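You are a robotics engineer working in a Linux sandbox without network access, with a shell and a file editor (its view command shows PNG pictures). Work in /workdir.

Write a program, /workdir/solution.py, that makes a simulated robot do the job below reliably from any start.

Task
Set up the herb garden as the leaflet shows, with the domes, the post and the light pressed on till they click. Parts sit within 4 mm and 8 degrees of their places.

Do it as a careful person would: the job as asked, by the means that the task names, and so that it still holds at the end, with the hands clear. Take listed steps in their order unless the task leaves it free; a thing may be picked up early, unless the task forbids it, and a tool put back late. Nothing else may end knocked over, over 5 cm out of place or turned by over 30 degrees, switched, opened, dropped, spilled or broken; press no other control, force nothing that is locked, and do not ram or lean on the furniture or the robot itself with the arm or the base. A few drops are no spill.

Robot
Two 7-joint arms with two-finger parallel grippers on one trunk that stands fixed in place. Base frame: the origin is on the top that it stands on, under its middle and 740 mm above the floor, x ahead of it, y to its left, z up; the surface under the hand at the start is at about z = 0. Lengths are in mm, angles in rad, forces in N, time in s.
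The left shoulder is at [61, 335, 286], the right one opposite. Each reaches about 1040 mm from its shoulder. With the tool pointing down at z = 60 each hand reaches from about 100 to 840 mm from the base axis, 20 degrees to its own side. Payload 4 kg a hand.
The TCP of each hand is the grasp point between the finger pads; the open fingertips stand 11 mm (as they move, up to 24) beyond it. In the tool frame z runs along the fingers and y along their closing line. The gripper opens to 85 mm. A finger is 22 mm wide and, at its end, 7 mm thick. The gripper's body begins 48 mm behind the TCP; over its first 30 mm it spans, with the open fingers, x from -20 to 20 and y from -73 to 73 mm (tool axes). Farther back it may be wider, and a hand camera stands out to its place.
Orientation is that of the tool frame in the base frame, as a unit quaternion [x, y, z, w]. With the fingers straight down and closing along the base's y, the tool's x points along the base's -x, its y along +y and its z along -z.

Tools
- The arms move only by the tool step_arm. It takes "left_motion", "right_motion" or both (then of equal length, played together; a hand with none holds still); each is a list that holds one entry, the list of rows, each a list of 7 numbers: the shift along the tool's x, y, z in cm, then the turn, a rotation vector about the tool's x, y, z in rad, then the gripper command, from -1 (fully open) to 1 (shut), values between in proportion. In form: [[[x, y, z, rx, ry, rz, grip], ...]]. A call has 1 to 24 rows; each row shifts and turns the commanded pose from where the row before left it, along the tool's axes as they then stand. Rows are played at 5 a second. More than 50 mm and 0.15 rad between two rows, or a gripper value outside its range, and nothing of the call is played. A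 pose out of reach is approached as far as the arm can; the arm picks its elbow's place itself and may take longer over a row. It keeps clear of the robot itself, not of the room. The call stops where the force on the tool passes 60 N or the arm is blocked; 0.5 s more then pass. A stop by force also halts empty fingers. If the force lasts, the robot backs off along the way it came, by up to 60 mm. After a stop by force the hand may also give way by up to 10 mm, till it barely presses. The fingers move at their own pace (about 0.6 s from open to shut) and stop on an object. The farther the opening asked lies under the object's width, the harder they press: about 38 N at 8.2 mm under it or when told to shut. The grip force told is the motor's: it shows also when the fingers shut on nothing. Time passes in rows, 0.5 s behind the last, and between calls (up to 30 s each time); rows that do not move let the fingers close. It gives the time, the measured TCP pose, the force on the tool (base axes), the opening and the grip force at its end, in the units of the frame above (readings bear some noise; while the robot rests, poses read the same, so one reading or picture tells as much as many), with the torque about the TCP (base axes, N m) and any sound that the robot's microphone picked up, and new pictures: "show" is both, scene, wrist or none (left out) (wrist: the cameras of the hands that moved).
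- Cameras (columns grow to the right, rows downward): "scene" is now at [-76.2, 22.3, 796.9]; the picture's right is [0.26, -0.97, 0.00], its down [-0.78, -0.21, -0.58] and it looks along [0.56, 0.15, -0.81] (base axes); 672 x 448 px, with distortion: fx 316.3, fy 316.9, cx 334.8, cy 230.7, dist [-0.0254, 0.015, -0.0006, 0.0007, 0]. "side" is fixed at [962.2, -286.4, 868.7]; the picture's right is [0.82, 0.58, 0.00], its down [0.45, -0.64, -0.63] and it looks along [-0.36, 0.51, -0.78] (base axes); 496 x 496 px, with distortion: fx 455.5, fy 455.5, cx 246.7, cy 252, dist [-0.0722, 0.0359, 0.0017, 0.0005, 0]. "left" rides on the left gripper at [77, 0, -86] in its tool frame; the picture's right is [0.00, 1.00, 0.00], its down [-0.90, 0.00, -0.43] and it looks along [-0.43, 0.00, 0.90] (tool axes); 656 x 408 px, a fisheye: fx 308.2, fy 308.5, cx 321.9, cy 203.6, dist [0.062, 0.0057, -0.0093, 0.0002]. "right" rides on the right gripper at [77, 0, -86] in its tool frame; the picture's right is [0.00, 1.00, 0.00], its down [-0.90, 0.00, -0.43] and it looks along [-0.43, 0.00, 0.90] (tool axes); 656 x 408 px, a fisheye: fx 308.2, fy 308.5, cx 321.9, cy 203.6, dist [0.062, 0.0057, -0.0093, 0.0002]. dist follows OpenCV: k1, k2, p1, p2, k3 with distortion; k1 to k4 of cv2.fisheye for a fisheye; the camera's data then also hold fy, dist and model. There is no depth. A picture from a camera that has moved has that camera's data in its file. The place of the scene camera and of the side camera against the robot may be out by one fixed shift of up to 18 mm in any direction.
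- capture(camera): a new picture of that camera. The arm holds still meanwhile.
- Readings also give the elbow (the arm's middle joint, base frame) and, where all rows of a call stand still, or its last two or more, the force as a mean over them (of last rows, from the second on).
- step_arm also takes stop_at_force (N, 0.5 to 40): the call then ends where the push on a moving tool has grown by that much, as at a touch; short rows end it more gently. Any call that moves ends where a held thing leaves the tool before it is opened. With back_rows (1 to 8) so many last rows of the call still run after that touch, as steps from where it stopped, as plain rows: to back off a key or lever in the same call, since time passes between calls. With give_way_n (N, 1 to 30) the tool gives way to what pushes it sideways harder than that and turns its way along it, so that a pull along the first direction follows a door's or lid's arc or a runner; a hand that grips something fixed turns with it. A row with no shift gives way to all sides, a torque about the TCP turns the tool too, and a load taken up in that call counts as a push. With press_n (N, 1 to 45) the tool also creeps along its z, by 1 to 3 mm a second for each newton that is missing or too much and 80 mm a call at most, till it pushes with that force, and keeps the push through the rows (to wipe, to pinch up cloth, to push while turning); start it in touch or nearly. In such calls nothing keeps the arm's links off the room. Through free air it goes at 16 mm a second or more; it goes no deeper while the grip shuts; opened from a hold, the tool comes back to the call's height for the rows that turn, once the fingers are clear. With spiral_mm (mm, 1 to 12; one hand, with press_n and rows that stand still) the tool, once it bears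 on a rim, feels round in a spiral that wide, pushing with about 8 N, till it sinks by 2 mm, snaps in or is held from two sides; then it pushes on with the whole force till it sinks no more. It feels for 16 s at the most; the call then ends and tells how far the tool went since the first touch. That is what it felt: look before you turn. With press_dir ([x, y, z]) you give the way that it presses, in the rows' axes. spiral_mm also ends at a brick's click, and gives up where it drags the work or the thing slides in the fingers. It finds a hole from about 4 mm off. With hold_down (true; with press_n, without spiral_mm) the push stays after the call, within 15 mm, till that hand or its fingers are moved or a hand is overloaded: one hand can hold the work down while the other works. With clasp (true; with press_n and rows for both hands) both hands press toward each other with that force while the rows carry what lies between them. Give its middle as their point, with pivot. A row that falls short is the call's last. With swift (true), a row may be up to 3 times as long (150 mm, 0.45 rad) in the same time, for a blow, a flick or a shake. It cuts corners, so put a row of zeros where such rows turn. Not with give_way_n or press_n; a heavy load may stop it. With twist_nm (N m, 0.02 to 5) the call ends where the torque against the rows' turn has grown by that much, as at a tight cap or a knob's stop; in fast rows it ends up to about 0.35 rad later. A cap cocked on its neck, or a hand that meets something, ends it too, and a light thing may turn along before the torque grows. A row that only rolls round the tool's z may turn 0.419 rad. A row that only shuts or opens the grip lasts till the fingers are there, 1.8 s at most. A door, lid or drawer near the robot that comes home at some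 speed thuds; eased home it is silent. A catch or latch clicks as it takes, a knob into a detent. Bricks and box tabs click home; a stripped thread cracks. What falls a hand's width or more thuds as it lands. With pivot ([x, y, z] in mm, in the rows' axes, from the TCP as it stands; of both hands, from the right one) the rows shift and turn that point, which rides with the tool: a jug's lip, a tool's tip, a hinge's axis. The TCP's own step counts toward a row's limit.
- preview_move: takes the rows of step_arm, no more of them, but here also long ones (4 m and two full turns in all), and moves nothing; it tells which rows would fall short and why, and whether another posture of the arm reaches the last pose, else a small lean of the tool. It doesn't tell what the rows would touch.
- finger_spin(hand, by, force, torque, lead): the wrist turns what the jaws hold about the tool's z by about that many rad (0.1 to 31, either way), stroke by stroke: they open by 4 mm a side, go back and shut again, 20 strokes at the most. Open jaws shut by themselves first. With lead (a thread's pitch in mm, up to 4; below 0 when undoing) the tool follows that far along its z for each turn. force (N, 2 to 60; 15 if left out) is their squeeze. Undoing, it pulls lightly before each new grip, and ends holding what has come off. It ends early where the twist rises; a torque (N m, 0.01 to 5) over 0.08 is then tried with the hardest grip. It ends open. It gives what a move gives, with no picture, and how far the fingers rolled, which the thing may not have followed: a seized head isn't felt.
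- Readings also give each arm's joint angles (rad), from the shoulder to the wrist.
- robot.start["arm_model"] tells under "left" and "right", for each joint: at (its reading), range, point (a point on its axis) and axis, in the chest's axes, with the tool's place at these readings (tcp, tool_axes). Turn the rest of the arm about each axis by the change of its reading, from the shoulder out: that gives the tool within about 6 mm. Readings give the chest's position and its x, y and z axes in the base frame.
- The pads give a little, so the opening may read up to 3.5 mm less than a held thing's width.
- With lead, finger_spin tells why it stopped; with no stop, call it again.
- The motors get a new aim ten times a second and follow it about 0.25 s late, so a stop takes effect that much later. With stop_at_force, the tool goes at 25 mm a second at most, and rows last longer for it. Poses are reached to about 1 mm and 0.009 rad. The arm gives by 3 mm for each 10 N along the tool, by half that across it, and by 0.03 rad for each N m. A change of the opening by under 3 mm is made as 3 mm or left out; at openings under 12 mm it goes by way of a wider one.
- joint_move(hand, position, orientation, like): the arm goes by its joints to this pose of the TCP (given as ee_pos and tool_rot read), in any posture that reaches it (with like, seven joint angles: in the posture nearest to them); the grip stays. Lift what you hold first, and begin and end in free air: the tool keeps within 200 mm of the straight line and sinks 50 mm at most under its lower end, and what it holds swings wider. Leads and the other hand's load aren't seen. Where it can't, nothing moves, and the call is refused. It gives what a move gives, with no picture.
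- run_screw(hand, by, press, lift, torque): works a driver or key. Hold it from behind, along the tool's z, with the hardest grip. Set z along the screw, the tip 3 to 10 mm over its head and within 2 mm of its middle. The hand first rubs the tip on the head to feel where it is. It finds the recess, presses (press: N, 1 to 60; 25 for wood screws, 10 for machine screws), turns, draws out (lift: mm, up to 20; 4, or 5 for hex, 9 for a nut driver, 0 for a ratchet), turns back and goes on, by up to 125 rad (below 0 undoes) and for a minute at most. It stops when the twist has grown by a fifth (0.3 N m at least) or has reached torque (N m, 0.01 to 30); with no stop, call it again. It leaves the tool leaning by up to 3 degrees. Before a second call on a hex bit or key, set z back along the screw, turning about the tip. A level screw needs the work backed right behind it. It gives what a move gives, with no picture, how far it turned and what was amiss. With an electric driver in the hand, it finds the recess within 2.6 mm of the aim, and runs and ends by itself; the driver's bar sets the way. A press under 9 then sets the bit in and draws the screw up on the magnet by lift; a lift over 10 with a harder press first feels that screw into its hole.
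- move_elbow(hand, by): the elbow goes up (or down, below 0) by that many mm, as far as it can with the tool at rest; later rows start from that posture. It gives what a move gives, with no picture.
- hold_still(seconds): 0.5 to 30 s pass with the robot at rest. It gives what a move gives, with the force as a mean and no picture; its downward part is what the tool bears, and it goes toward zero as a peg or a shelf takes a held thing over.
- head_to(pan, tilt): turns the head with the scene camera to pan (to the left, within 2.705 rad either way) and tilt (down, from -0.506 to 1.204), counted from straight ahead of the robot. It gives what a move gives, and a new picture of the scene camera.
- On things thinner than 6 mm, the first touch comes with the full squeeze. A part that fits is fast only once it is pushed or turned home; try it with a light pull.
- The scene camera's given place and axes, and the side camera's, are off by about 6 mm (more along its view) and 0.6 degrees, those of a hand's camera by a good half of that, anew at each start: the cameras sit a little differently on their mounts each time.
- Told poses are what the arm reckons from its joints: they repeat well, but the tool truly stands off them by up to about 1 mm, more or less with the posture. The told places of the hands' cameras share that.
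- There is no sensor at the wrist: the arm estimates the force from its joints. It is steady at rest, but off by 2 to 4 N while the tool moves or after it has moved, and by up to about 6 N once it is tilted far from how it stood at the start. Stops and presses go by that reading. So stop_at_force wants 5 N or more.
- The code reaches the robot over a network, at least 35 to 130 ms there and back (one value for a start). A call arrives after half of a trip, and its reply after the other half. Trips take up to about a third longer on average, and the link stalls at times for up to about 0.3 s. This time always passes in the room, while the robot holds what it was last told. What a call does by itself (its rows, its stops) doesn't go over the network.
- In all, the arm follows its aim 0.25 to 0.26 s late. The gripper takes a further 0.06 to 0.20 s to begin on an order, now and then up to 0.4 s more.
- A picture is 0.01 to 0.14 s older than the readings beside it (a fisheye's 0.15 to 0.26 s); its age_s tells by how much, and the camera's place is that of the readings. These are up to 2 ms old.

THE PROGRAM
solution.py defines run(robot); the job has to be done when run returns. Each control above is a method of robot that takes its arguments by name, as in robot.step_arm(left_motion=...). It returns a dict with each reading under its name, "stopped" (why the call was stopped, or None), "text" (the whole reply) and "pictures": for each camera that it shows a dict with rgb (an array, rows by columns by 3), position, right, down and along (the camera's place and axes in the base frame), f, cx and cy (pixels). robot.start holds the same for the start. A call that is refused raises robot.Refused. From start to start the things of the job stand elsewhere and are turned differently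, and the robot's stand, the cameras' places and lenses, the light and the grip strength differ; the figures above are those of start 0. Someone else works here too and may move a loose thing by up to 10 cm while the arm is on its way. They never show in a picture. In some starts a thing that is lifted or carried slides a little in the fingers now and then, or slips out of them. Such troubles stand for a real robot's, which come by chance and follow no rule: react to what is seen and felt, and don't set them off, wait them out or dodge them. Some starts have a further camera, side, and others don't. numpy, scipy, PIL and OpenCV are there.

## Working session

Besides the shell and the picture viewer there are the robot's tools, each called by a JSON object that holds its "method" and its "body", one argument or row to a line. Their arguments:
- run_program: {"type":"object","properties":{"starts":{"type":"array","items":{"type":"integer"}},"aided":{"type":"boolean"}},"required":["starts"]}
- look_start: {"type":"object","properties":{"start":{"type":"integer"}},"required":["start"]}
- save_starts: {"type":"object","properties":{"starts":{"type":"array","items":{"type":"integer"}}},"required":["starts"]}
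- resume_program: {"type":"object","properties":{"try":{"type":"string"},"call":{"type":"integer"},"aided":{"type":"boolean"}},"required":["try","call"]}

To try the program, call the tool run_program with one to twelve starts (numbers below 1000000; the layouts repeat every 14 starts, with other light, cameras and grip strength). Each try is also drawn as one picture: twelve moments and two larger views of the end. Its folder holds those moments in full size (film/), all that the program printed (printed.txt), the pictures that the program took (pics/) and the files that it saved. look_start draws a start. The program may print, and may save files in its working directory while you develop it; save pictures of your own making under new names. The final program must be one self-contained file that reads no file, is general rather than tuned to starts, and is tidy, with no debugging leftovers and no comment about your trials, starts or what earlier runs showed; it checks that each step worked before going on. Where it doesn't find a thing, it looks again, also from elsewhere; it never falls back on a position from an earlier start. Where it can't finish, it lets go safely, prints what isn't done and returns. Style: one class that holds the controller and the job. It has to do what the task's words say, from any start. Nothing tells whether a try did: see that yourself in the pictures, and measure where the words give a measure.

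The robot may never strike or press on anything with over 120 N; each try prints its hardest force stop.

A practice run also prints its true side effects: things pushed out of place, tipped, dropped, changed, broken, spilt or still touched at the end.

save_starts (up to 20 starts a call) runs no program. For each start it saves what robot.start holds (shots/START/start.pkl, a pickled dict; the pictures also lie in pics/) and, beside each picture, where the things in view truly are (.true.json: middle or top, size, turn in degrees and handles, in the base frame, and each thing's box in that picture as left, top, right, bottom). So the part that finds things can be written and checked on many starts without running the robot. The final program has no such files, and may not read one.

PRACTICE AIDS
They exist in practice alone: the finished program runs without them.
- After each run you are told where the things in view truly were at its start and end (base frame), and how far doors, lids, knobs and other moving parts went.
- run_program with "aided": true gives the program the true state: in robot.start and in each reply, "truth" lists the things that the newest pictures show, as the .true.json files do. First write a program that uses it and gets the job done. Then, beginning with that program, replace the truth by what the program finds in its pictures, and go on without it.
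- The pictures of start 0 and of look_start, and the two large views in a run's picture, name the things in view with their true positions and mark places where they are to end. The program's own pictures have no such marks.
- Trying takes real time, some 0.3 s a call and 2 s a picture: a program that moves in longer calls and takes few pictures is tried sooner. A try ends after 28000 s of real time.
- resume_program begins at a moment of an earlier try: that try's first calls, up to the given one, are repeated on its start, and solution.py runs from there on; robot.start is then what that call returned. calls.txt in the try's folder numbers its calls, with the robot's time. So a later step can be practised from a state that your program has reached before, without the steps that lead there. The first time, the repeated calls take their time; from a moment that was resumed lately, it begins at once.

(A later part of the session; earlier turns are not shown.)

```bash
cd /workdir; cat dev/src/d2_fit.py; sed -n 1,190p dev/src/d3_find.py
```

```text
    # ------------------------------------------------------------ fitting models to pictures

    def in_sight(self, view, thing, points):
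        """Which of a thing's points the view shows."""
        eye = view.camera[:3, 3]
        seen = sample(view.clear, project(view, points)) > 0.99
        for other in [thing] + [other for other in self.things if other is not thing and other.pose is not None]:
            way, middle = points[seen] - eye, apply(other.pose, [other.kind.middle])[0] - eye
            if len(way) and np.linalg.norm(np.cross(unit(way), middle), axis=1).min() < other.kind.radius:
                seen[seen] = ~blocked(eye, points[seen], other.kind.solids, other.pose)
        return seen

    def match_edges(self, view, thing, reach):
        """Looks across each visible edge of the model, `reach` mm either way, for the picture's edge."""
        edges, eye = thing.kind.edges, view.camera[:3, 3]
        way = edges.points - apply(inverse(thing.pose), [eye])[0]
        first, second = (edges.first * way).sum(1) < 0, (edges.second * way).sum(1) < 0
        index = np.flatnonzero((first != second) | (first & edges.sharp))
        index = index[self.in_sight(view, thing, apply(thing.pose, edges.points[index]))]
        if len(index) < 4:
            return None
        points, axes = apply(thing.pose, edges.points[index]), thing.pose[:3, :3].T
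        pixels = project(view, points)
        slopes = np.stack([project(view, points + 0.1 * step) - pixels for step in np.eye(3)], -1) / 0.1
        along = np.einsum("nab,nb->na", slopes, edges.along[index] @ axes)
        across = unit(along[:, ::-1] * [1, -1])
        pull = np.einsum("na,nab->nb", across, slopes)
        outward = np.where((pull * ((edges.first + edges.second)[index] @ axes)).sum(1) < 0, -1.0, 1.0)[:, None]
        across, pull = across * outward, pull * outward
        span = np.maximum(reach * np.linalg.norm(pull, axis=1), 2.0)[:, None]
        steps = np.arange(-np.ceil(span.max()) - 3, np.ceil(span.max()) + 3.1, 0.5)
        line = pixels[:, None] + steps[:, None] * across[:, None]
        band = line[:, :, None] + np.array([-0.3, 0, 0.3])[:, None] * along[:, None, None]
        change = np.linalg.norm(gaussian_filter1d(np.sqrt(sample(view.image, band).mean(2)), 1.6, 1, order=1), axis=2)
        leaving = np.zeros_like(change)
        for colour in set(edges.colour[index]) - {""}:
            chosen = edges.colour[index] == colour
            share = sample(view.shares[colour], line[chosen]) / 255
            leaving[chosen] = np.maximum(-10 * gaussian_filter1d(share, 4.0, 1, order=1), 0)
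        strength = change / (change + 0.15) * (0.4 + leaving) * (sample(view.clear, line) > 0.99)
        peaks = (change >= np.roll(change, 1, 1)) & (change > np.roll(change, -1, 1)) & (np.abs(steps) <= span)
        merit = peaks * strength * np.exp(-(steps / span) ** 2)
        row, best = np.arange(len(index)), np.clip(merit.argmax(1), 1, len(steps) - 2)
        before, at, after = (change[row, best + step] for step in (-1, 0, 1))
        offset = steps[best] + 0.25 * np.clip((before - after) / np.minimum(before - 2 * at + after, -1e-6), -1, 1)
        return Record(index=index, points=points, pull=pull, offset=offset, span=span[:, 0],
                      strength=(peaks * strength)[row, best], outline=(first != second)[index],
                      length=np.minimum(np.linalg.norm(along, axis=1), 8.0) / 8)

    def fit(self, things, views, spreads, reaches, frames=None, mount=False):
        """Moves the things, and with `mount` the camera on the hand, till their edges meet those in the views.

        `spreads` tell how far each thing is expected to shift (mm) and turn (degrees) along the axes of its frame.
        Things that share a single spread move as one body.
        """
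        frames = frames or [shift(*apply(thing.pose, [thing.kind.middle])[0]) for thing in things]
        numbers = np.minimum(np.arange(len(things)), len(spreads) - 1)
        starts = [thing.pose for thing in things]
        scale = np.r_[1.0, 1.0, 1.0, np.radians([1, 1, 1])]
        prior = np.diag(1 / (np.vstack([spreads, MOUNT_SPREAD]) * scale).ravel() ** 2)
        state = np.zeros((len(spreads) + 1, 6))
        mounted = self.mount
        for reach in reaches:
            slopes, offsets, weights, widths = [np.empty((0, state.size))], [[]], [[]], [[]]
            for number, thing in zip(numbers, things):
                for view in views:
                    found = self.match_edges(view, thing, reach)
                    if found:
                        block = np.zeros((len(found.index),) + state.shape)
                        for column, frame, sign in [(number, frames[number], 1)] + [(-1, view.camera, -1)] * mount:
                            pull = sign * found.pull @ frame[:3, :3]
                            block[:, column] = np.c_[pull, np.cross(apply(inverse(frame), found.points), pull)]
                        slopes.append(block.reshape(len(block), -1))
                        offsets.append(found.offset)
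                        weights.append(found.strength * found.length)
                        widths.append(found.span)
            slopes, offsets, weights, widths = map(np.concatenate, (slopes, offsets, weights, widths))
            step = np.zeros(state.size)
            for share in (1.0, 0.6, 0.4, 0.3, 0.3):
                width = np.maximum(share * widths, 0.7)
                weighted = slopes.T * weights / (1 + ((offsets - slopes @ step) / width) ** 2) ** 2 / (0.6 + width) ** 2
                step = np.linalg.solve(weighted @ slopes + prior, weighted @ offsets - prior @ state.ravel())
            state += step.reshape(state.shape)
            moves = motion(state[:, :3], state[:, 3:])
            for number, thing, start in zip(numbers, things, starts):
                thing.pose = frames[number] @ moves[number] @ inverse(frames[number]) @ start
            if mount:
                self.mount = mounted @ moves[-1]
                for view in views:
                    view.camera = view.told @ self.mount

    def agreement(self, things, views):
        """From 0 to 1, how well the views bear out the things' outlines and colours, and how much they show."""
        met = shown = 0.0
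        for thing, view in product(things, views):
            found = self.match_edges(view, thing, 2.5)
            if found:
                weight = found.length * np.where(found.outline, 1.0, 0.45)
                close = np.exp(-(found.offset / found.span) ** 2)
                full = 0.42 if thing.kind is POST and lean(thing.pose) < 30 else 0.6  # upright, it mirrors the table
                met += (weight * close * np.minimum(found.strength / full, 1)).sum()
                shown += weight.sum()
        return met / (shown + 1), shown

    # ------------------------------------------------------------ finding things

    def of_kind(self, *parts):
        return [thing for part in parts for thing in self.things if thing.kind is part]

    def hulls(self, views):
        """For each cell of the grid and each colour, how well the views agree that the cell has that colour.

        Pixels that a known thing accounts for count for little.
        """
        cells = GRID.reshape(-1, 3)
        total = np.zeros((len(cells), len(PALETTE) + 1), np.float32)
        for view in views:
            pixels = np.vstack([project(view, some).astype(np.float32) for some in np.array_split(cells, 40)])
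            seen = np.flatnonzero(sample(view.clear, pixels) > 0.99)
            if self.tank.pose is not None:
                behind = seen[sample(shadow(view, TANK.solids, self.tank.pose), pixels[seen]) > 0]
                hidden = blocked(view.camera[:3, 3], cells[behind], TANK.solids, self.tank.pose)
                seen = np.setdiff1d(seen, behind[hidden], True)
            shares = {colour: share / np.float32(255) for colour, share in view.shares.items()}
            shares["black"] += shares["brown"]
            for thing in self.obstacles():
                covered = shadow(view, thing.kind.solids, thing.pose) > 0
                for colour in {"white", "black"} if thing.kind is LEAFLET else set(thing.kind.edges.colour) - {""}:
                    shares[colour] = np.where(covered, np.minimum(shares[colour], 0.35), shares[colour])
            total[seen] += sample(np.dstack([*shares.values(), view.clear]), pixels[seen])
        return (total[:, :-1] / np.maximum(total[:, -1:], 2)).reshape(GRID.shape[:3] + (-1,))

    @staticmethod
    def guesses(part, hulls, rests, floors):
        """Resting poses in which a kind of thing fills its colours' hulls, with their scores, the best first."""
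        def values(spots, cells, colours):
            x, y, z = (np.clip(spots[:, axis, None] + cells[:, axis], 0, GRID.shape[axis] - 1) for axis in range(3))
            return hulls[x, y, z, colours] ** (2 if part is POST else 3)

        stride = 1 + int(part.radius / 110)
        spots = np.argwhere(np.ones(GRID.shape[:2] + (1,), bool)[::stride, ::stride]) * stride
        out = []
        for rest in rests:
            pairs, colours = template(part, rest)
            dark = colours == colours.max()
            headings = np.arange(0, 360, 360 if part.round and abs(rest[2, 2]) > 0.99 else min(10, 900 // part.radius))
            for pose in np.concatenate([shift(z=floor) @ turn("z", headings) for floor in floors]):
                inner, outer = np.round(apply(pose, pairs) / CELL).astype(int).swapaxes(0, 1)
                near = spots[values(spots, inner[dark][:10], colours[dark][:10]).mean(1) > 0.15]
                for some, least in ((np.flatnonzero(dark)[:30], 0.08), (slice(None), 0.12)):
                    gain = values(near, inner[some], colours[some]) - values(near, outer[some], colours[some])
                    score = (gain.mean(1) + gain[:, dark[some]].mean(1)) / 2
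                    near, score = near[score > least], score[score > least]
                out += [(score[i], shift(*GRID[tuple(near[i])]) @ pose @ rest, rest) for i in np.argsort(-score)[:60]]
        return sorted(out, key=lambda guess: -guess[0])

    def find(self, part, views, hulls, floors=(0,), within=(-np.inf, np.inf)):
        """Looks for the missing things of a kind between two values of x; those that it finds get their poses."""
        missing = [thing for thing in self.of_kind(part) if thing.pose is None]
        searches = [(part.rests, floors, 0.0)] * bool(missing)
        searches += [(part.tumbles, range(0, 101, 10), 0.04)] * any(thing.fell for thing in missing)
        found, chosen, spread = [], [], FLAT if part in (TANK, *SCENERY) else LOOSE
        for rests, heights, doubt in searches:
            tried, enough = [], (6 + 6 * len(missing) if part.round or part is POST else 3) + 15 * bool(doubt)
            for score, pose, rest in self.guesses(part, hulls, rests, heights):
                middle, reach = apply(pose, [part.middle])[0], min(0.7 * part.radius, 60)
                if (any(np.linalg.norm(middle - at) < reach and way is rest and axis @ pose[:3, 2] > 0.88
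                        for at, way, axis in tried) or not within[0] < middle[0] < within[1]
                        or self.inland(middle) < 0 or not self.can_rest(part, pose)):
                    continue
                tried.append((middle, rest, pose[:3, 2]))
                for twin in self.twins(part, pose):
                    guess = Record(kind=part, pose=pose @ twin)
                    self.fit([guess], views, [spread], (25, 16) * (part is LEAFLET) + (10, 6, 3, 2))
                    agreement, shown = self.agreement([guess], views)
                    if agreement - doubt > 0.52 and shown > 0.6 * part.radius and self.can_rest(part, guess.pose):
                        found.append((agreement - doubt + 0.1 * score, guess))
                    if part is POST and agreement < 0.35:
                        break
                chosen = []
                for _, guess in sorted(found, key=lambda option: -option[0]):
                    chosen += [guess] * (not self.overlaps(part, guess.pose, chosen))
                if len(tried) >= enough * (1 if len(chosen) >= len(missing) else 3):
                    break
        for thing, guess in zip(missing, chosen):
            thing.pose = guess.pose
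            self.fit([thing], views, [spread], (4, 2.5, 2))
            self.level(thing, views)

    @staticmethod
    def twins(part, pose):
        return turn("z", AROUND[::2]) if part is POST and lean(pose) < 30 else part.twins

    def can_rest(self, part, pose):
        """Whether a thing at a pose would be borne by something, without being sunk into anything."""
        boards = self.of_kind(PARTS_BOARD, FAR_BOARD)
        if part in (TANK, *SCENERY):
            return "board" in part.name or not self.overlaps(part, pose, self.obstacles(*boards))
        points = apply(pose, part.skin)
        height = points[:, 2] - np.nan_to_num(self.bare_height(points))
        unseen = BOARD_TOP * (sum(board.pose is not None for board in boards) < 2)
        borne = min(height.min() - unseen, self.gaps(pose[None], part.skin, self.obstacles())[0]) < 9
        sunk = min(np.percentile(height, 10), np.median(height[points[:, 2] < points[:, 2].min() + 4])) < -3.5
        return borne and not sunk and not self.overlaps(part, pose, self.obstacles(*boards))

    def level(self, thing, views):
        """Stands a thing that is all but upright truly so, and gives a round one a level x axis."""
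        if thing.kind.round:
            axis = thing.pose[:3, 2]
            thing.pose = (shift(*thing.pose[:3, 3]) @ turn("z", np.degrees(np.arctan2(axis[0], -axis[1])))
                          @ turn("x", lean(thing.pose)))
        floors = np.array([0, BOARD_TOP, DECK_TOP])
        floor = floors[np.abs(floors - thing.pose[2, 3]).argmin()]
        if thing.kind is DOME and lean(thing.pose) < 45 and thing.pose[2, 3] < 20:
            self.rest_dome(thing, views)
        elif lean(thing.pose) < (4 if thing.kind.round else 1) and abs(thing.pose[2, 3] - floor) < 2.5:
            thing.pose = shift(*thing.pose[:2, 3], floor) @ turn("z", heading_of(thing.pose))
            self.fit([thing], views, [FLAT], (3, 2))

    def rest_dome(self, dome, views):
        """A dome's outline hardly tells its tilt, so it is tried both flat and leaning on a board's edge."""
        around = apply(turn("z", np.arange(0, 360, 2.0)), [[24, 0, 0]])[:, 0]
        start, options = dome.pose, []
        for tilts, bonus in (([0], 0.02), (np.arange(8, 28), 0)):
            dome.pose = start
            heading, tilt = (grid.ravel() for grid in np.meshgrid(np.arange(0, 360, 10), tilts))
            for _ in range(3):
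                x, y, _ = apply(dome.pose, [DOME.middle])[0]
                poses = shift(x, y) @ turn("z", heading) @ turn("x", tilt) @ shift(*-DOME.middle)
                rim = apply(poses, around)
                height = (np.nan_to_num(self.bare_height(rim)) - rim[..., 2]).max(1)
                dome.pose = shift(z=height.min()) @ poses[height.argmin()]
                self.fit([dome], views, [(3, 3, 0.05, 0.03, 0.03, 0.03)], (4, 2))
            if not options or height.min() < options[0][2] + 1:
                options.append((self.agreement([dome], views)[0] + bonus, dome.pose, height.min()))
        dome.pose = max(options, key=lambda option: option[0])[1]

    @staticmethod
    def overlaps(part, pose, things):
        """Whether a thing at a pose would lie partly within one of the things."""
        core = apply(pose, part.middle + 0.7 * (part.skin - part.middle))
        return any((distance(body, apply(inverse(thing.pose), core), 1.0) < 0).mean() > 0.1
                   for thing in things for body in thing.kind.solids)

    def inland(self, points):
        """How far points lie within the table's outline."""
        return -(points[..., :2] @ self.table[:, :2].T + self.table[:, 2]).max(-1)

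    def bare_height(self, points):
        """The height of the table or board under points; not a number off the table."""
        height = np.where(self.inland(points) > 25, 0.0, np.nan)
        for board in self.of_kind(PARTS_BOARD, FAR_BOARD):
            if board.pose is not None:
                local = apply(inverse(board.pose), points * [1, 1, 0] + [0, 0, 5])
                height[distance(board.kind.solids[0], local, 1.0) < 0] = BOARD_TOP
        return height

    def calibrate(self, views):
        """Finds the colour cast, the table's outline and how the camera truly sits on the hand."""
        self.balance(views)
        for view in views:
            self.develop(view)
        hulls = self.hulls(views)
        top = cv2.erode((hulls[:, :, 0, :2].sum(2) > 0.6).astype(np.uint8), np.ones((3, 3), np.uint8))
        _, labels, sizes, _ = cv2.connectedComponentsWithStats(top)
        cells = np.isin(labels, 1 + np.flatnonzero(sizes[1:, cv2.CC_STAT_AREA] > 300))
        self.table = ConvexHull(GRID[:, :, 0, :2][cells]).equations - [0, 0, 1.5 * CELL]
        marks = [Record(kind=part, pose=pose) for part in (TANK, DECK) for pose in
                 [pose for _, pose, _ in self.guesses(part, hulls, part.rests, (0,))[:40]
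                  if not self.overlaps(part, pose, self.obstacles())][:1]]
        self.fit(marks, views, [(8, 8, 10 * (mark.kind is DECK) + 0.05, 0.03, 0.03, 6) for mark in marks],
                 (14, 10, 7, 4, 2.5, 2), mount=True)
        self.calibrated = True
        for view in views:
            self.develop(view)

    def find_missing(self, views):
        self.find_in_place(self.garden(), views)
        if self.tank.pose is None:
            self.find_garden(views)
        if self.tank.pose is not None:
            self.find_in_seats(views)
            for thing in self.things:
                self.find_in_place([thing], views)
            sides = {PARTS_BOARD.name: (-np.inf, self.tank.pose[0, 3]), FAR_BOARD.name: (self.tank.pose[0, 3], np.inf)}
            floors = (0, BOARD_TOP, DECK_TOP if self.seats[0].thing else DECK_TOP - 6)
            for parts in ((*SCENERY, DECK), (LIGHT, PLUG, DOME), (BASKET, POST)):
                if any(thing.pose is None for thing in self.of_kind(*parts)):
                    hulls = self.hulls(views)
                    for part in parts:
                        self.find(part, views, hulls, (0,) if part in SCENERY else floors,
                                  sides.get(part.name, (-np.inf, np.inf)))
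        return all(thing.pose is not None for thing in self.things)
```

```bash
cd /workdir; sed -n 190,360p dev/src/d3_find.py; cat dev/src/e_plan.py
```

```text
        return all(thing.pose is not None for thing in self.things)

    def find_in_place(self, things, views):
        """Looks whether missing things, as one body, are still about where they were last seen."""
        first = things[0]
        if first.pose is None and first.last is not None and not (first.fell and first.kind.round):
            for thing in things:
                thing.pose = thing.last
            loose = not first.seated and first.kind not in SCENERY
            if not self.follow(things, views, LOOSE if loose else FLAT, 0.68 if first.kind is POST else 0.6):
                for thing in things:
                    thing.pose = None
            elif loose:
                self.level(first, views)

    def find_garden(self, views):
        """Finds the tank, by the deck once that is on it, and with it all that has been fitted."""
        deck = self.seats[0].thing
        if deck is None:
            return self.find(TANK, views, self.hulls(views))
        self.find(DECK, views, self.hulls(views), (deck.last[2, 3],))
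        if deck.pose is None:
            return
        options = []
        for twin in (0, 180):
            move = shift(*deck.pose[:2, 3], 0) @ turn("z", heading_of(deck.pose) + twin - heading_of(deck.last)) @ shift(
                *-deck.last[:2, 3], 0)
            guess = Record(kind=TANK, pose=move @ self.tank.last)
            options.append((self.agreement([guess], views)[0] + 0.05 * move[0, 0], move))
        for thing in self.garden():
            thing.pose = max(options, key=lambda option: option[0])[1] @ thing.last
        self.follow(self.garden(), views)

    def find_in_seats(self, views):
        """Looks for missing parts in the free seats."""
        for seat in self.seats:
            thing = next((thing for thing in self.of_kind(seat.kind) if thing.pose is None), None)
            if thing and seat.thing is None and seat.carrier.thing:
                thing.pose = self.seat_poses(seat)[0]
                if self.follow([thing], views, LOOSE if seat.kind is DOME else IN_SEAT, 0.62):
                    self.take_seat(thing)
                else:
                    thing.pose = None

    def survey(self):
        """Looks over the table, calibrates the camera and finds everything."""
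        views = self.look_from([pointing(*place) for place in SURVEY])
        self.calibrate(views)
        if not self.find_missing(views):
            self.search(views)
        self.fit(self.things, views, [FLAT if lean(thing.pose) < 0.5 else LOOSE for thing in self.things],
                 (3, 2, 2), mount=True)
        for thing in self.things:
            self.level(thing, views)

    def search(self, views=()):
        """Looks for what is missing: around where it was last, then over the whole table, then from elsewhere."""
        views = list(views)
        places = [apply(thing.last, [thing.kind.middle])[0] for thing in self.things
                  if thing.pose is None and thing.last is not None]
        rounds = [lambda: self.vantages(np.r_[places[0][:2], 40], 4, 200.0)] * bool(places)
        rounds += [lambda: [shift(z=self.skyline()) @ pointing(*place) for place in SURVEY]] * (not views)
        rounds += [lambda x=x: np.concatenate([self.vantages(np.array([x, y, 20.0]), 3) for y in (60, 340)])
                   for x in (230, 450, 700, 950)]
        for number, tools in enumerate(rounds):
            for thing in self.things if number == 2 else ():
                thing.fell |= bool(thing.kind.grips) and not thing.seated
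            fresh = self.look_from(tools())
            views += fresh
            self.lose_moved(fresh, self.garden())
            if self.find_missing(views):
                return
        self.things = [thing for thing in self.things if thing.pose is not None or thing.kind not in SCENERY]
        missing = [thing.kind.name for thing in self.things if thing.pose is None]
        if missing:
            raise Stuck("not found: " + ", ".join(missing))

    # ------------------------------------------------------------ keeping track

    def garden(self):
        return [thing for thing in self.things if thing.seated]

    def lose(self, thing, fell=False):
        """Notes that a thing has to be looked for; after a fall it may lie in any way."""
        thing.fell = fell
        for other in self.garden() if thing.seated else [thing]:
            if other.pose is not None:
                other.last, other.pose = other.pose, None

    def follow(self, things, views, spread=FLAT, least=0.5):
        """Fits things, as one body, to new views; returns whether they are there, or None if too little shows."""
        before = [thing.pose for thing in things]
        if self.agreement(things, views)[1] < 5 * len(things) ** 0.8 + 15 * (self.tank in things):
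            return None
        self.fit(things, views, [spread], (np.clip(2 * spread[0], 4, 10), 4, 2.5, 2))
        there = bool(self.agreement(things, views)[0] > least)
        for thing, pose in zip(things, before) if not there else ():
            thing.pose = pose
        return there

    def measure_garden(self):
        """Looks at the tank and all that is on it from several sides."""
        views = self.look_from(self.vantages(apply(self.tank.pose, [[0, 20, DECK_TOP]])[0], 3))
        if not self.follow(self.garden(), views):
            self.lose(self.tank)
            raise Setback("the tank has been moved")
        return views

    def lose_moved(self, views, but):
        """Gives up for lost the things that the views don't show where they were, and returns them."""
        gone = []
        for thing in self.obstacles(*but)[:-1]:
            agreement, shown = self.agreement([thing], views)
            if agreement < 0.3 and shown > max(18, thing.kind.radius / 3):
                pose = thing.pose
                gone += [thing] * (not self.follow([thing], views, STEADY, 0.45))
                thing.pose = pose
        for thing in gone:
            self.lose(thing)
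        return gone

    def check(self, view, *but, least=0.35):
        """Makes sure that what a view shows is where it was; returns how the garden stands off its place in it.

        That small offset is the error of the arm's posture there, so it holds for what the hand does next.
        """
        garden = self.garden()
        before = [thing.pose for thing in garden]
        gone = [self.tank] if self.follow(garden, [view], STEADY, least) is False else []
        offset = self.tank.pose @ inverse(before[0])
        for thing, pose in zip(garden, before):
            thing.pose = pose
        gone += self.lose_moved([view], [*but, *garden])
        if self.tank in gone:
            self.lose(self.tank)
        if gone:
            raise Setback("moved: " + ", ".join(thing.kind.name for thing in gone))
        if apart(before[0], offset @ before[0])[0] > 4.5:
            self.garden_measured = False
            raise Setback("the tank has shifted")
        return offset

    def fit_in_hand(self, view):
        """Measures how the held thing sits between the fingers: it may have slid, swung, rolled or given way.

        Returns how well the view bears that out.
        """
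        thing, part, best = self.held, self.held.kind, None
        holds = [thing.in_hand] + [hold for hold in self.as_gripped if max(apart(thing.in_hand, hold)) > 2.5]
        rolls = [0] + both_ways(7, 14) * (part is POST and self.grip.width > 20)
        squash = np.diag([1, min((view.width - 0.8) / self.grip.width, 1) if part is DOME else 1, 1, 1])
        near = (1.5, 0.4, 1.0, 1.5, 1 if part is POST else 2, 1.5), (5, 3, 2, 1.5)
        far = (6, 0.6, 6, 3, 12 if part.round else 3, 3), (14, 10, 7, 4, 2.5, 1.5)
        doubt = 0.1 if part.round else 0.13 if part is POST and lean(thing.pose) > 45 else 0.05
        tries = [(0, near, 0.0), (0, far, doubt)]
        for swing in both_ways(7, 15, 25) * (not part.round):
            tries += [(swing, near, doubt)] + [(swing, far, 0.25)] * (part is LIGHT)
        for hold, roll, (swing, (spread, reaches), penalty) in product(holds, rolls, tries):
            start = turn("y", swing) @ hold @ turn("z", roll)
            thing.pose = view.tool @ squash @ start
            self.fit([thing], [view], [spread], reaches, [view.tool])
            agreement = self.agreement([thing], [view])[0] - penalty - abs(roll) / 400
            if best is None or agreement > best[0]:
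                best = agreement, thing.pose @ inverse(squash @ start) @ start
        thing.pose = best[1]
        thing.in_hand = inverse(view.tool) @ thing.pose
        return best[0]

    # ------------------------------------------------------------ choosing grips

    def usable_grips(self, part):
        """The grips of a kind of part whose open fingers come in without touching the part itself."""
        if part.name not in self.grip_lists:
            itself = [Record(kind=part, pose=np.eye(4))]
            wide = np.array([grip.wide for grip in part.grips])
            tools = np.array([grip.tool for grip in part.grips])
            gap = np.zeros(len(tools))
            for opening in np.unique(wide):
                chosen, points = wide == opening, hand_points(opening)
                gap[chosen] = np.min([self.gaps(tools[chosen] @ shift(z=-back), points, itself, 3.0)
                                      for back in (0, 15, 35)], 0)
            self.grip_lists[part.name] = [grip for grip, room in zip(part.grips, gap) if room > 1.0]
        return self.grip_lists[part.name]

    def reach_cost(self, tools, lift, things):
        """What it costs the arm to come to the tool poses along the fingers and from above."""
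        joints, miss = self.solve(tools)
        cost = self.strain(joints, miss) + self.distrust(tools)
        for other in (tools, tools @ shift(z=-APPROACH), shift(z=lift) @ tools):
            alive = np.isfinite(cost)
            if alive.any():
                reached, miss = self.solve(other[alive], joints[alive])
                cost[alive] = np.maximum(cost[alive], self.strain(reached, miss))
                cost[alive] += np.where(self.arm_room(reached, things) < 10, np.inf, 0)
        return cost

    def rate(self, thing, tools, grips, lift, releasing=False):
        """What it costs to have the hand on the thing at the tool poses; infinite where it can't be."""
        openings = np.array([min(grip.width + 12, grip.wide) if releasing else grip.wide for grip in grips])
        sizes = np.c_[openings, [grip.width for grip in grips]]
        _, first, same = np.unique(np.c_[np.round(tools[:, :3].reshape(-1, 12), 2) + 0.0, sizes], axis=0,
                                   return_index=True, return_inverse=True)
        tools, sizes = tools[first], sizes[first]
        things = self.obstacles(thing)
        cost = self.reach_cost(tools, lift, things[:-1])
        for opening, width in np.unique(sizes, axis=0):
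            alive = np.flatnonzero(np.isfinite(cost) & (sizes == [opening, width]).all(1))
            wide, shut = hand_points(opening), hand_points(width)
            for points, way, least in ((wide, lambda at: at, 0.7), (shut, lambda at: at, 0.7),
                                       (wide, lambda at: shift(z=8) @ at, 2.0),
                                       (wide, lambda at: at @ shift(z=-25), 2.0),
                                       (wide, lambda at: at @ shift(z=-APPROACH), 4.0),
                                       (shut, lambda at: shift(z=lift / 2) @ at, 2.0),
                                       (shut, lambda at: shift(z=lift) @ at, 4.0)):
                if len(alive):
                    room = self.room(way(tools[alive]), points, things)
                    cost[alive] += np.where(room < least, np.inf, (least > 1) * 0.7 * np.maximum(9 - room, 0))
                    alive = alive[room >= least]
        return cost[same.ravel()]

    def release_height(self, grip, pose, floor):
        """How far above the pose a thing must be let go for the fingers to stay over the floor."""
        lowest = apply(pose @ grip.hold, skin(finger_solids(grip.width)[::3], 3.0))[..., 2].min(-1)
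        return np.maximum(floor + 2 - lowest, 0)

    def fitting_costs(self, thing, grips, seats):
        """For each grip, the cost of fitting the thing with it and the best of the seat's equal poses."""
        floor = seats[0][2, 3] + thing.kind.ledge
        tools = np.concatenate([shift(z=self.release_height(grip, seats[0], floor)) @ seats @ grip.hold
                                for grip in grips])
        cost = self.rate(thing, tools, [grip for grip in grips for _ in seats], thing.kind.lead, True)
        cost = cost.reshape(len(grips), -1) + 0.5 * np.abs(self.elbow_up(tools)[:, 6]).reshape(len(grips), -1)
        return cost.min(1), cost.argmin(1)

    def picking_costs(self, thing, pose, grips):
        tools = pose @ np.array([grip.tool for grip in grips])
        return (self.rate(thing, tools, grips, LIFT) + [grip.cost for grip in grips]
                + 0.5 * np.abs(self.elbow_up(tools)[:, 6]) + lean(tools @ turn("x", 180)) / 25)

    def plan(self, thing):
        """A grip that leads to a free seat, or else one that leads to a spot where the thing can be gripped anew."""
        seats = self.free_poses(thing.kind)
        grips = self.usable_grips(thing.kind)
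        costs = self.picking_costs(thing, thing.pose, grips)
        takes = [(cost, grip) for cost, grip in zip(costs, grips) if np.isfinite(cost)]
        if not takes:
            raise Setback("no grip reaches the " + thing.kind.name)
        direct = [(cost, grip) for cost, grip in takes if grip.fits]
        if direct:
            fitting, which = self.fitting_costs(thing, [grip for _, grip in direct], seats)
            total = fitting + [cost for cost, _ in direct]
            best = total.argmin()
            if np.isfinite(total[best]):
                return Record(grip=direct[best][1], seat=which[best], spot=None, cost=total[best])
        return self.plan_spot(thing, seats, takes)

    def plan_or_none(self, thing):
        try:
            return self.plan(thing)
        except Setback:
            return None

    def plan_clearing(self, thing):
        """A loose neighbour that keeps the hand from a thing, and a grip to take that one away with."""
        others = self.obstacles(thing, *self.garden(), *self.of_kind(*SCENERY))[:-1]
        gaps = [self.gaps(thing.pose[None], thing.kind.skin, [other], 80.0)[0] for other in others]
        near = [(others[i], others[i].pose) for i in np.argsort(gaps) if gaps[i] < 80]
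        needed = []
        for count, (other, _) in enumerate(near):
            other.pose = None
            if self.plan_or_none(thing):
                needed = near[count::-1]
                break
        for other, pose in near:
            other.pose = pose
        for other, _ in needed:
            plan = self.plan_or_none(other)
            if plan:
                return other, plan.grip
        return None

    def plan_nudge(self, thing):
        """Where the shut fingers start and end a stroke that leaves a thing in the open, or else nearer to it.

        They push a round thing from behind, and draw a flat one along by its top.
        """
        part, others = thing.kind, self.obstacles(thing)
        body, middle = apply(thing.pose, part.skin), apply(thing.pose, [part.middle])[0]
        least = np.clip(self.gaps(shift(z=3) @ thing.pose[None], part.skin, others)[0] - 1, -2.5, 0)
        heading, tilt = (grid.ravel() for grid in np.meshgrid(AROUND, [0, 15, 30, 45]))
        fingers, options, strokes = [Record(width=0.0, wide=0.0)] * len(tilt), [], []
        for way, length in product(turn("z", AROUND)[:, :3, 0], (25, 50, 90, 140)):
            track = shift(*np.outer(way, np.linspace(10, length, 8)) + [[0], [0], [3]]) @ thing.pose
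            room = self.gaps(track, part.skin, others, 60.0)
            if room.min() > least and self.inland(middle + length * way) > min(self.inland(middle), 50):
                options.append((length / 8 - room[-1] + 10 * self.chance.random(), way, length))
        for _, way, length in sorted(options, key=lambda option: option[0]):
            if part.round:
                spot = middle + way * (((body - middle) @ way).min() - 19)
                floors = np.nan_to_num(self.bare_height(spot + circle(14, 0)))
                height, length = max(body[:, 2].min(), floors.max()) + 4, length + 10
            else:
                spot = apply(thing.pose, [part.middle * [1, 0.3, 1]])[0]
                height = body[np.linalg.norm((body - spot)[:, :2], axis=1) < 40, 2].max() + 3
            starts = pointing(*spot[:2], height + tilt / 6, heading, tilt) @ shift(z=-fingertip(0.0))
            ends = shift(*length * way) @ starts
            cost = self.rate(None, starts, fingers, LIFT) + self.rate(thing, ends, fingers, LIFT) + tilt / 5
            if np.isfinite(cost).any():
                strokes.append((starts[cost.argmin()], ends[cost.argmin()]))
                after = shift(*length * way) @ thing.pose
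                if np.isfinite(self.picking_costs(thing, after, self.usable_grips(part))).any():
                    return strokes[-1]
        if not strokes:
            raise Setback("no grip reaches the " + part.name)
        return strokes[0]

    def rough_costs(self, spots, floors, grips, slack=0.0):
        """For each spot and grip, a quick estimate of the cost that leaves out what stands around."""
        if len(grips) > 1 and len(spots) * len(grips) > 20000:
            return np.hstack([self.rough_costs(spots, floors, half, slack)
                              for half in (grips[:len(grips) // 2], grips[len(grips) // 2:])])
        tools = spots[:, None] @ np.array([grip.hold for grip in grips])
        lowest = np.transpose([(column[:, 2, :3] @ hand_points(grip.width).T).min(1) + column[:, 2, 3]
                               for column, grip in zip(tools.swapaxes(0, 1), grips)])
        clear = lowest > floors[:, None] + 0.5 - slack
        cost = np.full(clear.shape, np.inf)
        if clear.any():
            joints = self.elbow_up(tools[clear])
            miss = np.linalg.norm((self.forward(joints)[0] - tools[clear])[:, :3, 3], axis=1)
            cost[clear] = self.strain(joints, miss / 5) + np.abs(joints[:, 6]) + lean(tools[clear] @ turn("x", 180)) / 25
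        return cost

    def plan_spot(self, thing, seats, takes):
        """The best spot to set the thing down on with one of the grips, on the way to a grip that can fit it."""
        grips = self.usable_grips(thing.kind)
        spots, floors, spot_costs = self.free_spots(thing, 200000 // len(grips))
        fits = np.array([grip.fits for grip in grips])
        to_go = np.full(len(grips), np.inf)
        to_go[fits] = self.fitting_costs(thing, [grip for grip in grips if grip.fits], seats)[0]
        if not (np.isfinite(to_go).any() and len(spots)):
            raise Setback("no way to bring the " + thing.kind.name + " to its seat")
        table = self.rough_costs(spots, floors, grips) + [grip.cost for grip in grips]
        for _ in range(3):
            by_spot = (table + (spot_costs + (table + to_go).min(1))[:, None]).min(0)
            to_go = np.minimum(to_go, REGRIP_COST + by_spot)
        if len(takes) > 12:
            takes = sorted(takes, key=lambda take: take[0] + by_spot[grips.index(take[1])])[:12]
        spins = turn("z", AROUND if thing.kind.round else [0])
        poses = (spots[:, None] @ spins).reshape(-1, 4, 4)
        spot_of = np.arange(len(poses)) // len(spins)
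        so_far = spot_costs[spot_of, None] + [cost for cost, _ in takes]
        rough = (so_far + self.rough_costs(poses, floors[spot_of], [grip for _, grip in takes], 4.0)
                 + (table + to_go).min(1)[spot_of, None])
        order, plans, onward = np.argsort(rough, None)[:min(np.isfinite(rough).sum(), 1200)], [], {}
        for first in range(0, len(order), 60):
            pose, take = np.unravel_index(order[first:first + 60], rough.shape)
            used = [takes[i][1] for i in take]
            tools = np.array([shift(z=self.release_height(grip, poses[i], floors[spot_of[i]] - 1)) @ poses[i] @ grip.hold
                              for i, grip in zip(pose, used)])
            cost = so_far[pose, take] + self.rate(thing, tools, used, LIFT, True)
            for i in np.flatnonzero(np.isfinite(cost))[:10]:
                spot = spot_of[pose[i]]
                if spot not in onward:
                    best = np.argsort(table[spot] + to_go)[:8]
                    onward[spot] = (self.picking_costs(thing, spots[spot], [grips[j] for j in best]) + to_go[best]).min()
                plans.append(Record(grip=used[i], seat=None, spot=poses[pose[i]], cost=cost[i] + onward[spot]))
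            if plans and min(plan.cost for plan in plans) < rough[pose[-1], take[-1]] + 10:
                break
        if not any(np.isfinite(plan.cost) for plan in plans):
            raise Setback("no spot to set the " + thing.kind.name + " down")
        return min(plans, key=lambda plan: plan.cost)

    def free_spots(self, thing, most):
        """Resting poses on bare table or board with room around them, with the height of each floor and a cost."""
        found, others = [], self.obstacles(thing)
        if self.crowded not in (None, thing) and not self.crowded.seated and self.crowded.pose is not None:
            others.append(Record(kind=ELBOW_ROOM, pose=shift(*self.crowded.pose[:2, 3])))
        for (number, stand), _ in product(enumerate(thing.kind.stands), range(5)):
            x, y, heading = self.chance.uniform([200, -120, 0], [960, 360, 360], (4000, 3)).T
            places, body = shift(x, y, 0) @ turn("z", heading), apply(stand, thing.kind.skin)
            foot = body[body[:, 2] < 3]
            foot = thinned(foot, 1 + len(foot) / 8)
            rim = np.vstack([foot + (30 if thing.kind is POST or number else 10) * unit(foot * [1, 1, 0]), foot])
            height = self.bare_height(apply(places, rim))
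            level = height[:, np.abs(rim[:, 0]) < 50].min(1) >= height.max(1)
            floors = height[level].max(1)
            places = shift(z=floors) @ places[level]
            room = np.minimum(self.gaps(shift(z=40) @ places, thinned(body, 15.0), others, 40.0),
                              4 * self.gaps(shift(z=9) @ places, rim, others, 10.0))
            way = sum(np.linalg.norm(places[:, :2, 3] - other.pose[:2, 3], axis=1) for other in (thing, self.tank))
            cost = way / 100 + (40 - room) / 4 + 10 * number + np.maximum(130 - self.inland(places[:, :3, 3]), 0) / 10
            kept = np.flatnonzero(room > 20)[:most // len(thing.kind.stands) // 5]
            found.append((places[kept] @ stand, floors[kept], cost[kept]))
        return map(np.concatenate, zip(*found))
```

```bash
cd /workdir; cat dev/src/f_job.py
```

```text
    # ------------------------------------------------------------ handling

    def rise(self):
        """Lifts the hand clear of the table, after backing it out along its fingers as far as that takes."""
        start, points, ways = self.tool(), self.moving_points(), []
        for back in (30, 70, 120) if self.held is None and start[2, 3] < 150 else (0, 30, 70, 120):
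            out = start @ shift(z=-back)
            top = shift(z=max(145 - apply(out, points)[:, 2].min(), 30)) @ out
            room = self.gaps(between(out, top, [0.35, 0.7, 1]), points, self.obstacles(), 4.0).min()
            ways.append((room - back / 30, out, top))
        _, out, top = max(ways, key=lambda way: way[0])
        self.line(out, 10.0)
        self.line(top, 15.0)

    def holding(self):
        return self.width() > max(self.grip.shut + 0.8, 2.0) and abs(self.width() - self.grip.width) < 9

    def expect_holding(self):
        if not self.holding():
            raise Setback("the " + self.held.kind.name + " slipped out")

    def sight(self, thing):
        """Looks at a thing that the hand is about to take."""
        view, before = self.look(), thing.pose
        self.check(view, thing)
        spin = 0.01 if thing.kind.round and lean(before) < 5 else 4
        if self.follow([thing], [view], (4, 4, 0.3, 0.3, 0.3, spin)) is False:
            self.lose(thing)
            raise Setback("moved: " + thing.kind.name)
        if np.linalg.norm(apply(thing.pose - before, [thing.kind.middle])) > 5:
            raise Setback("the " + thing.kind.name + " has shifted")
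        if thing.kind is POST:
            self.check_key(thing, view)

    def check_key(self, post, view):
        """Makes sure how the post is turned about its length, which shows only from near."""
        pose, options = post.pose, []
        for twin in self.twins(POST, pose):
            post.pose = pose @ twin
            self.fit([post], [view], [FLAT if lean(pose) < 5 else (2, 2, 1.5, 1, 1, 1)], (5, 3, 2, 2))
            options.append((self.agreement([post], [view])[0], post.pose))
        agreement, best = max(options, key=lambda option: option[0])
        post.pose = pose
        if agreement > options[0][0] + self.key_margin and apart(pose, best)[1] > 12:
            post.pose = best
            self.key_margin *= 1.6
            raise Setback("the post is turned otherwise")

    def fetch(self, thing, grip):
        """Picks a thing up, looking at it twice on the way in."""
        self.grip = grip
        self.travel(thing.pose @ grip.tool @ shift(z=-APPROACH), grip.wide)
        self.sight(thing)
        self.settle(thing.pose @ grip.tool @ shift(z=-22), tolerance=2.0)
        self.sight(thing)
        goal = thing.pose @ grip.tool
        try:
            self.settle(goal)
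            self.set_jaws(grip.shut)
            if not self.holding():
                raise Setback("the fingers missed the " + thing.kind.name)
        except Setback:
            self.set_jaws(grip.wide)
            self.lose(thing, fell=True)
            raise
        self.held, self.taken_at, self.misses, self.tries_left = thing, goal, 0, 5
        holds = between(grip.hold, grip.tool, [0, 0.5, 1] if apart(grip.hold, grip.tool)[1] > 1 else [0])
        self.as_gripped = shift(*(inverse(self.tool()) @ goal)[:3, 3] * [1, 0, 1]) @ inverse(holds)
        thing.in_hand = self.as_gripped[0]
        self.expect_free(self.line(shift(z=LIFT) @ goal, 12.0))
        self.inspect()

    def inspect(self, least=0.35):
        """Looks at the held thing and past it; returns the garden's offset in that view."""
        view = self.look()
        self.expect_holding()
        if self.fit_in_hand(view) < 0.33:
            self.tries_left = 0
            raise Setback("the " + self.held.kind.name + " isn't held as it should be")
        return self.check(view, least=least)

    def let_go(self):
        thing, grip = self.held, self.grip
        thing.pose = self.tool() @ thing.in_hand
        self.set_jaws(min(grip.width + 12, grip.wide))
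        self.held = None
        self.line(self.tool() @ shift(z=-APPROACH), 12.0)

    def lower(self):
        """Lowers what the hand holds, if anything, till it rests on something, and lets go."""
        thing = self.held
        if thing:
            self.line(shift(z=-self.tool()[2, 3]) @ self.tool(), 5.0, stop_at_force=5)
            self.let_go()
            self.lose(thing, fell=True)

    def put_back(self):
        """Returns what the hand holds, if anything, to where it was taken."""
        if self.held:
            self.travel(shift(z=LIFT) @ self.taken_at)
            self.lower()

    def set_down(self, spot):
        """Stands the held thing on a spot."""
        thing = self.held
        self.travel(shift(z=LIFT) @ spot @ inverse(thing.in_hand))
        self.inspect()
        self.settle(shift(z=8) @ spot @ inverse(thing.in_hand), tolerance=2.0)
        if thing.kind is POST:
            self.inspect()
            self.settle(shift(z=8) @ spot @ inverse(thing.in_hand), tolerance=2.0)
        self.line(shift(z=-11) @ self.tool(), 3.0, stop_at_force=5)
        self.line(shift(z=0.4) @ self.tool())
        self.let_go()
        thing.pose = shift(*(thing.pose - spot)[:2, 3]) @ spot
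        if lean(spot) > 10:
            self.lose(thing)
        elif not self.follow([thing], [self.look()], (3, 3, 0.3, 0.3, 0.3, 3)):
            self.lose(thing, fell=True)
            raise Setback("the " + thing.kind.name + " didn't stay")

    def nudge(self, thing):
        """Slides a thing that can't be taken where it lies into the open."""
        start, end = self.plan_nudge(thing)
        self.travel(start @ shift(z=-APPROACH), 0.0)
        self.sight(thing)
        try:
            self.settle(start, tolerance=2.0)
            if thing.kind.round:
                self.line(end, 5.0, stop_at_force=6)
                self.line(between(self.tool(), start, [0.15])[0])
            else:
                self.line(shift(z=-10) @ start, 3.0, stop_at_force=5)
                self.line(shift(*(end - start)[:3, 3]) @ self.tool(), 7.0, **self.pressing(7))
            self.rise()
        finally:
            self.lose(thing, fell=True)

    def make_room(self, thing):
        """Gets a thing within the hand's reach: takes a neighbour away, or else pushes the thing."""
        self.crowded = thing
        clearing = self.plan_clearing(thing)
        if clearing:
            return self.fetch(*clearing)
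        try:
            self.nudge(thing)
        except Setback:
            self.lose(thing, fell=True)
            raise

    def pressing(self, force):
        return {"press_n": force, "press_dir": (-self.tool()[2, :3]).tolist()}

    def press(self, force, rows, **options):
        """Pushes straight down."""
        self.play([self.tool()] * rows, **self.pressing(force), **options)

    def push_home(self, thing, height, entered):
        """Presses the held thing down, feeling for the way in till its height is under `entered`."""
        part = thing.kind
        if height() > 3 and not thing.clicked:
            self.press(10, 8)
        if entered < height() < (part.entry - 3 if part is POST else np.inf) and not thing.clicked:
            self.press(12, 2, spiral_mm=4)
        for force in (part.push, min(part.push + 10, 45)):
            if part.button and height() < entered and not thing.clicked:
                self.press(force, 6)
        self.press(3, 4)

    def insert(self, seat, index):
        """Puts the held thing into its seat, presses it home and lets go."""
        thing, part = self.held, self.held.kind
        pose = self.seat_poses(seat)[index]
        self.travel(shift(z=part.lead) @ pose @ inverse(thing.in_hand))
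        offset = self.inspect(0.55)
        goal = offset @ pose @ (AGAINST_SAG if part is LIGHT else np.eye(4)) @ inverse(thing.in_hand)
        thing.clicked = False
        tip = apply(thing.in_hand, [[0, SOCKET_Y * (part is LIGHT), 0]])[0]
        drop = float(self.release_height(Record(hold=inverse(thing.in_hand), width=self.grip.width), pose,
                                         pose[2, 3] + part.ledge))
        entered = drop + part.inside

        def height():
            return (apply(self.tool(), [tip]) - apply(goal, [tip]))[0, 2]

        # The post's foot is too far from the hand to slide on the rim, so it is set down anew a little aside.
        for aside in (0, 2, -2, 4, -4) if part is POST else (0,):
            self.settle(shift(*aside * pose[:2, 0], part.entry + 6) @ goal, tip)
            self.line(shift(z=(drop or -3) - height()) @ self.tool(), 4.0, stop_at_force=7)
            if part.push:
                self.push_home(thing, height, entered)
            if thing.clicked or not self.holding():
                break
        if not thing.clicked:
            self.expect_holding()
            if height() > entered:
                self.line(shift(z=part.lead) @ goal, 10.0)
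                self.misses += 1
                self.garden_measured = False
                raise Setback("the " + part.name + " doesn't go in")
            self.check(self.look(), least=0.55)
        self.let_go()
        thing.pose = pose
        self.confirm(thing)

    def confirm(self, thing):
        """Makes sure that a part that has just been let go is in its seat."""
        view = self.look()
        offset = self.check(view, thing)
        thing.pose = offset @ thing.pose
        there = self.follow([thing], [view], IN_SEAT, 0.45 if thing.clicked else 0.6)
        thing.pose = inverse(offset) @ thing.pose
        if not (there and self.take_seat(thing)):
            self.lose(thing, fell=True)

    def press_from_above(self, thing):
        """Presses a part that is in its seat with the shut fingers till it clicks."""
        top = apply(thing.pose, [thing.kind.button])[0]
        heading, tilt = (grid.ravel() for grid in np.meshgrid(np.arange(0, 360, 15), [0, 10, 20]))
        tools = pointing(*top, heading, tilt) @ shift(z=-fingertip(0.0) - 1)
        cost = self.rate(thing, tools, [Record(width=0.0, wide=0.0)] * len(tools), LIFT) + tilt
        if not np.isfinite(cost).any():
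            raise Setback("the " + thing.kind.name + " can't be pressed")
        self.travel(shift(z=LIFT) @ tools[cost.argmin()], 0.0)
        tool = self.check(self.look()) @ tools[cost.argmin()]
        self.settle(shift(z=thing.kind.entry) @ tool)
        self.line(shift(z=-4) @ tool, 3.0, stop_at_force=6)
        self.press(10, 6)
        if self.tool()[2, 3] < tool[2, 3] + thing.kind.inside and not thing.clicked:
            self.press(min(thing.kind.push + 10, 45), 8)
        silent = not thing.clicked
        self.press(3, 4)
        if silent and self.tool()[2, 3] < tool[2, 3] - 0.3:  # it was home already
            thing.clicked = True
        self.line(shift(z=LIFT) @ self.tool(), 12.0)
        if not thing.clicked:
            self.unseat(thing)
            raise Setback("the " + thing.kind.name + " doesn't click")

    # ------------------------------------------------------------ the job

    def list_seats(self):
        """The places of the parts in the leaflet's order, each given on the part that carries it."""
        def seat(part, carrier, *offset):
            return Record(kind=part, carrier=carrier, offset=shift(*offset), thing=None)

        tank = Record(thing=self.tank)
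        deck, post = seat(DECK, tank, 0, 0, 72), seat(POST, tank, 0, SOCKET_Y, 50)
        baskets = [seat(BASKET, deck, x, 0, -29) for x in HOLES]
        return ([deck] + baskets + [seat(PLUG, basket, 0, 0, 3) for basket in baskets]
                + [seat(DOME, basket, 0, 0, 43) for basket in baskets] + [post, seat(LIGHT, post, 0, -SOCKET_Y, 182)])

    def seat_poses(self, seat):
        """All the poses that a part may have in a seat."""
        carrier = seat.carrier.thing.pose if seat.carrier.thing else self.seat_poses(seat.carrier)[0]
        turns = AROUND if seat.kind.round else (0, 180) if seat.kind is DECK else (0,)
        return carrier @ seat.offset @ turn("z", np.array(turns))

    def free_seats(self, part):
        return [seat for seat in self.seats if seat.kind is part and seat.thing is None]

    def free_poses(self, part):
        return np.concatenate([self.seat_poses(seat) for seat in self.free_seats(part)])

    def due(self):
        """The kind of part that comes next in the leaflet."""
        return next((seat.kind for seat in self.seats if seat.thing is None), None)

    def take_seat(self, thing):
        """Counts a thing as fitted if it is in a free seat; one that has yet to click may stand a little high."""
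        for seat in self.seats:
            if seat.kind is thing.kind and seat.thing is None and seat.carrier.thing:
                poses = self.seat_poses(seat)
                pose = poses[apart(poses, thing.pose)[1].argmin()]
                error = inverse(pose) @ thing.pose
                foot = apply(error, [[0, SOCKET_Y * (thing.kind is LIGHT), 0]])[0] - [0, SOCKET_Y * (thing.kind is LIGHT), 0]
                high = thing.kind.entry if thing.kind.button else 3.5
                if np.linalg.norm(foot[:2]) < 3.5 and -3.5 < foot[2] < high and lean(error) < 7 and (
                        thing.kind.round or abs(heading_of(error)) < 6):
                    seat.thing, thing.seated, thing.pose = thing, True, pose
                    self.garden_measured &= thing.kind is not DECK
                    return True
        return False

    def unseat(self, thing):
        """Takes a thing off the list of those fitted, so that it is looked for again."""
        next(seat for seat in self.seats if seat.thing is thing).thing = None
        thing.seated = False
        self.lose(thing, fell=True)

    def choose(self, part):
        """The loose thing of a kind to take next, with its plan if there is any; the awkward ones go first."""
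        loose, plans = [thing for thing in self.of_kind(part) if not thing.seated], []
        for thing in sorted(loose, key=lambda thing: -lean(thing.pose)):
            plan = self.plan_or_none(thing)
            if plan and plan.spot is None:
                return thing, plan
            plans += [(thing, plan)] * bool(plan)
        return plans[0] if plans else (loose[self.chance.integers(len(loose))], None)

    def take_next(self):
        """Picks up the next part. The light is moved into reach early, while the arm can still pass low."""
        early = self.due() is BASKET and not self.light_in_reach
        thing, plan = self.choose(LIGHT if early else self.due())
        if early and (plan is None or plan.spot is None):
            self.light_in_reach = True
        elif plan is None:
            self.make_room(thing)
        else:
            if thing.kind is LIGHT and plan.spot is None:
                self.measure_post()
            self.fetch(thing, plan.grip)

    def deliver(self):
        """Takes the held thing to a free seat, or else to a spot where it can be gripped anew."""
        self.tries_left -= 1
        if self.tries_left < 0:
            return self.put_back() if self.tries_left > -4 else self.lower()
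        thing = self.held
        measured = Record(**{**vars(self.grip), "hold": inverse(thing.in_hand)})
        free, poses = self.free_seats(thing.kind), self.free_poses(thing.kind)
        if self.grip.fits and thing.kind is self.due() and self.misses < 2:
            for grip in [measured] + [self.grip] * int(max(apart(measured.hold, self.grip.hold)) < 3.5):
                cost, which = self.fitting_costs(thing, [grip], poses)
                if np.isfinite(cost[0]):
                    number, index = divmod(which[0], len(poses) // len(free))
                    return self.insert(free[number], index)
        try:
            spot = self.plan_spot(thing, poses, [(0.0, measured)]).spot
        except Setback:
            self.tries_left = 0
            raise
        self.set_down(spot)

    def advance(self):
        """Does the next piece of the job; returns False once there is none."""
        if self.table is None:
            self.park_right_hand()
            self.survey()
        if any(thing.pose is None for thing in self.things):
            self.search()
        if not self.garden_measured:
            views = self.measure_garden()
            if len(self.garden()) == 2:
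                self.fit(self.garden(), views, [FLAT, FLAT], (2.5, 2))
            self.garden_measured = True
        for thing in self.things:
            if not thing.seated and thing is not self.held:
                self.take_seat(thing)
        unpressed = [thing for thing in self.garden()[1:] if thing.kind.button and not thing.clicked]
        if self.held:
            self.deliver()
        elif unpressed:
            self.press_from_above(unpressed[0])
        elif self.due():
            self.take_next()
        else:
            return not self.review()
        return True

    def review(self):
        """Looks the garden over; returns whether every part that shows is still in its seat."""
        views, amiss = self.measure_garden(), []
        for seat in self.seats:
            agreement, shown = self.agreement([seat.thing], views)
            amiss += [seat.thing] * int(shown > 30 and agreement < 0.35)
        for thing in amiss:
            self.unseat(thing)
        return not amiss

    def measure_post(self):
        """Finds where the top of the fitted post is, which the light will hide."""
        post = self.of_kind(POST)[0]
        views = self.look_from(self.vantages(apply(post.pose, [POST.button])[0] - [0, 0, 25], 3, 110.0))
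        if not self.follow([thing for thing in self.garden() if thing is not post], views, STEADY):
            self.lose(self.tank)
            raise Setback("the tank has been moved")
        post.pose = self.seat_poses(self.seats[-2])[0]
        self.fit([post], views, [(0.5, 0.5, 0.5, 0.7, 0.7, 1.5)], (4, 2.5, 1.5, 1.5), [post.pose @ shift(z=15)])

    def recover(self):
        """Gets the hand clear after a setback, and gives up for lost what is no longer in it."""
        self.failed_aims += [self.aim] * (self.aim is not None)
        self.wait(1.0)
        if self.held and not self.holding():
            self.held.pose = self.tool() @ self.held.in_hand
            self.lose(self.held, fell=True)
            self.held = None
            self.set_jaws(self.grip.wide)
        self.rise()

    def attempt(self, step):
        """Runs a step and returns what it returns; after a setback, gets clear and returns True."""
        try:
            return step()
        except Stuck as stuck:
            print("Stopping:", stuck)
            return False
        except (Setback, self.robot.Refused, ValueError) as setback:
            print("Setback:", setback)
            return step == self.recover or self.attempt(self.recover) is not False

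    def run(self):
        best = tries = 0
        while tries < 25 and self.attempt(self.advance):
            tries = 0 if len(self.garden()) > best else tries + 1
            best = max(best, len(self.garden()))
        for step in (self.put_back, self.put_back, self.lower, lambda: self.travel(PARKED)):
            self.attempt(step)
        undone = [seat.kind.name for seat in self.seats
                  if seat.thing is None or seat.kind.button and not seat.thing.clicked]
        print("Not done: " + ", ".join(undone) if undone else "The herb garden is set up.")


def run(robot):
    HerbGarden(robot).run()
```

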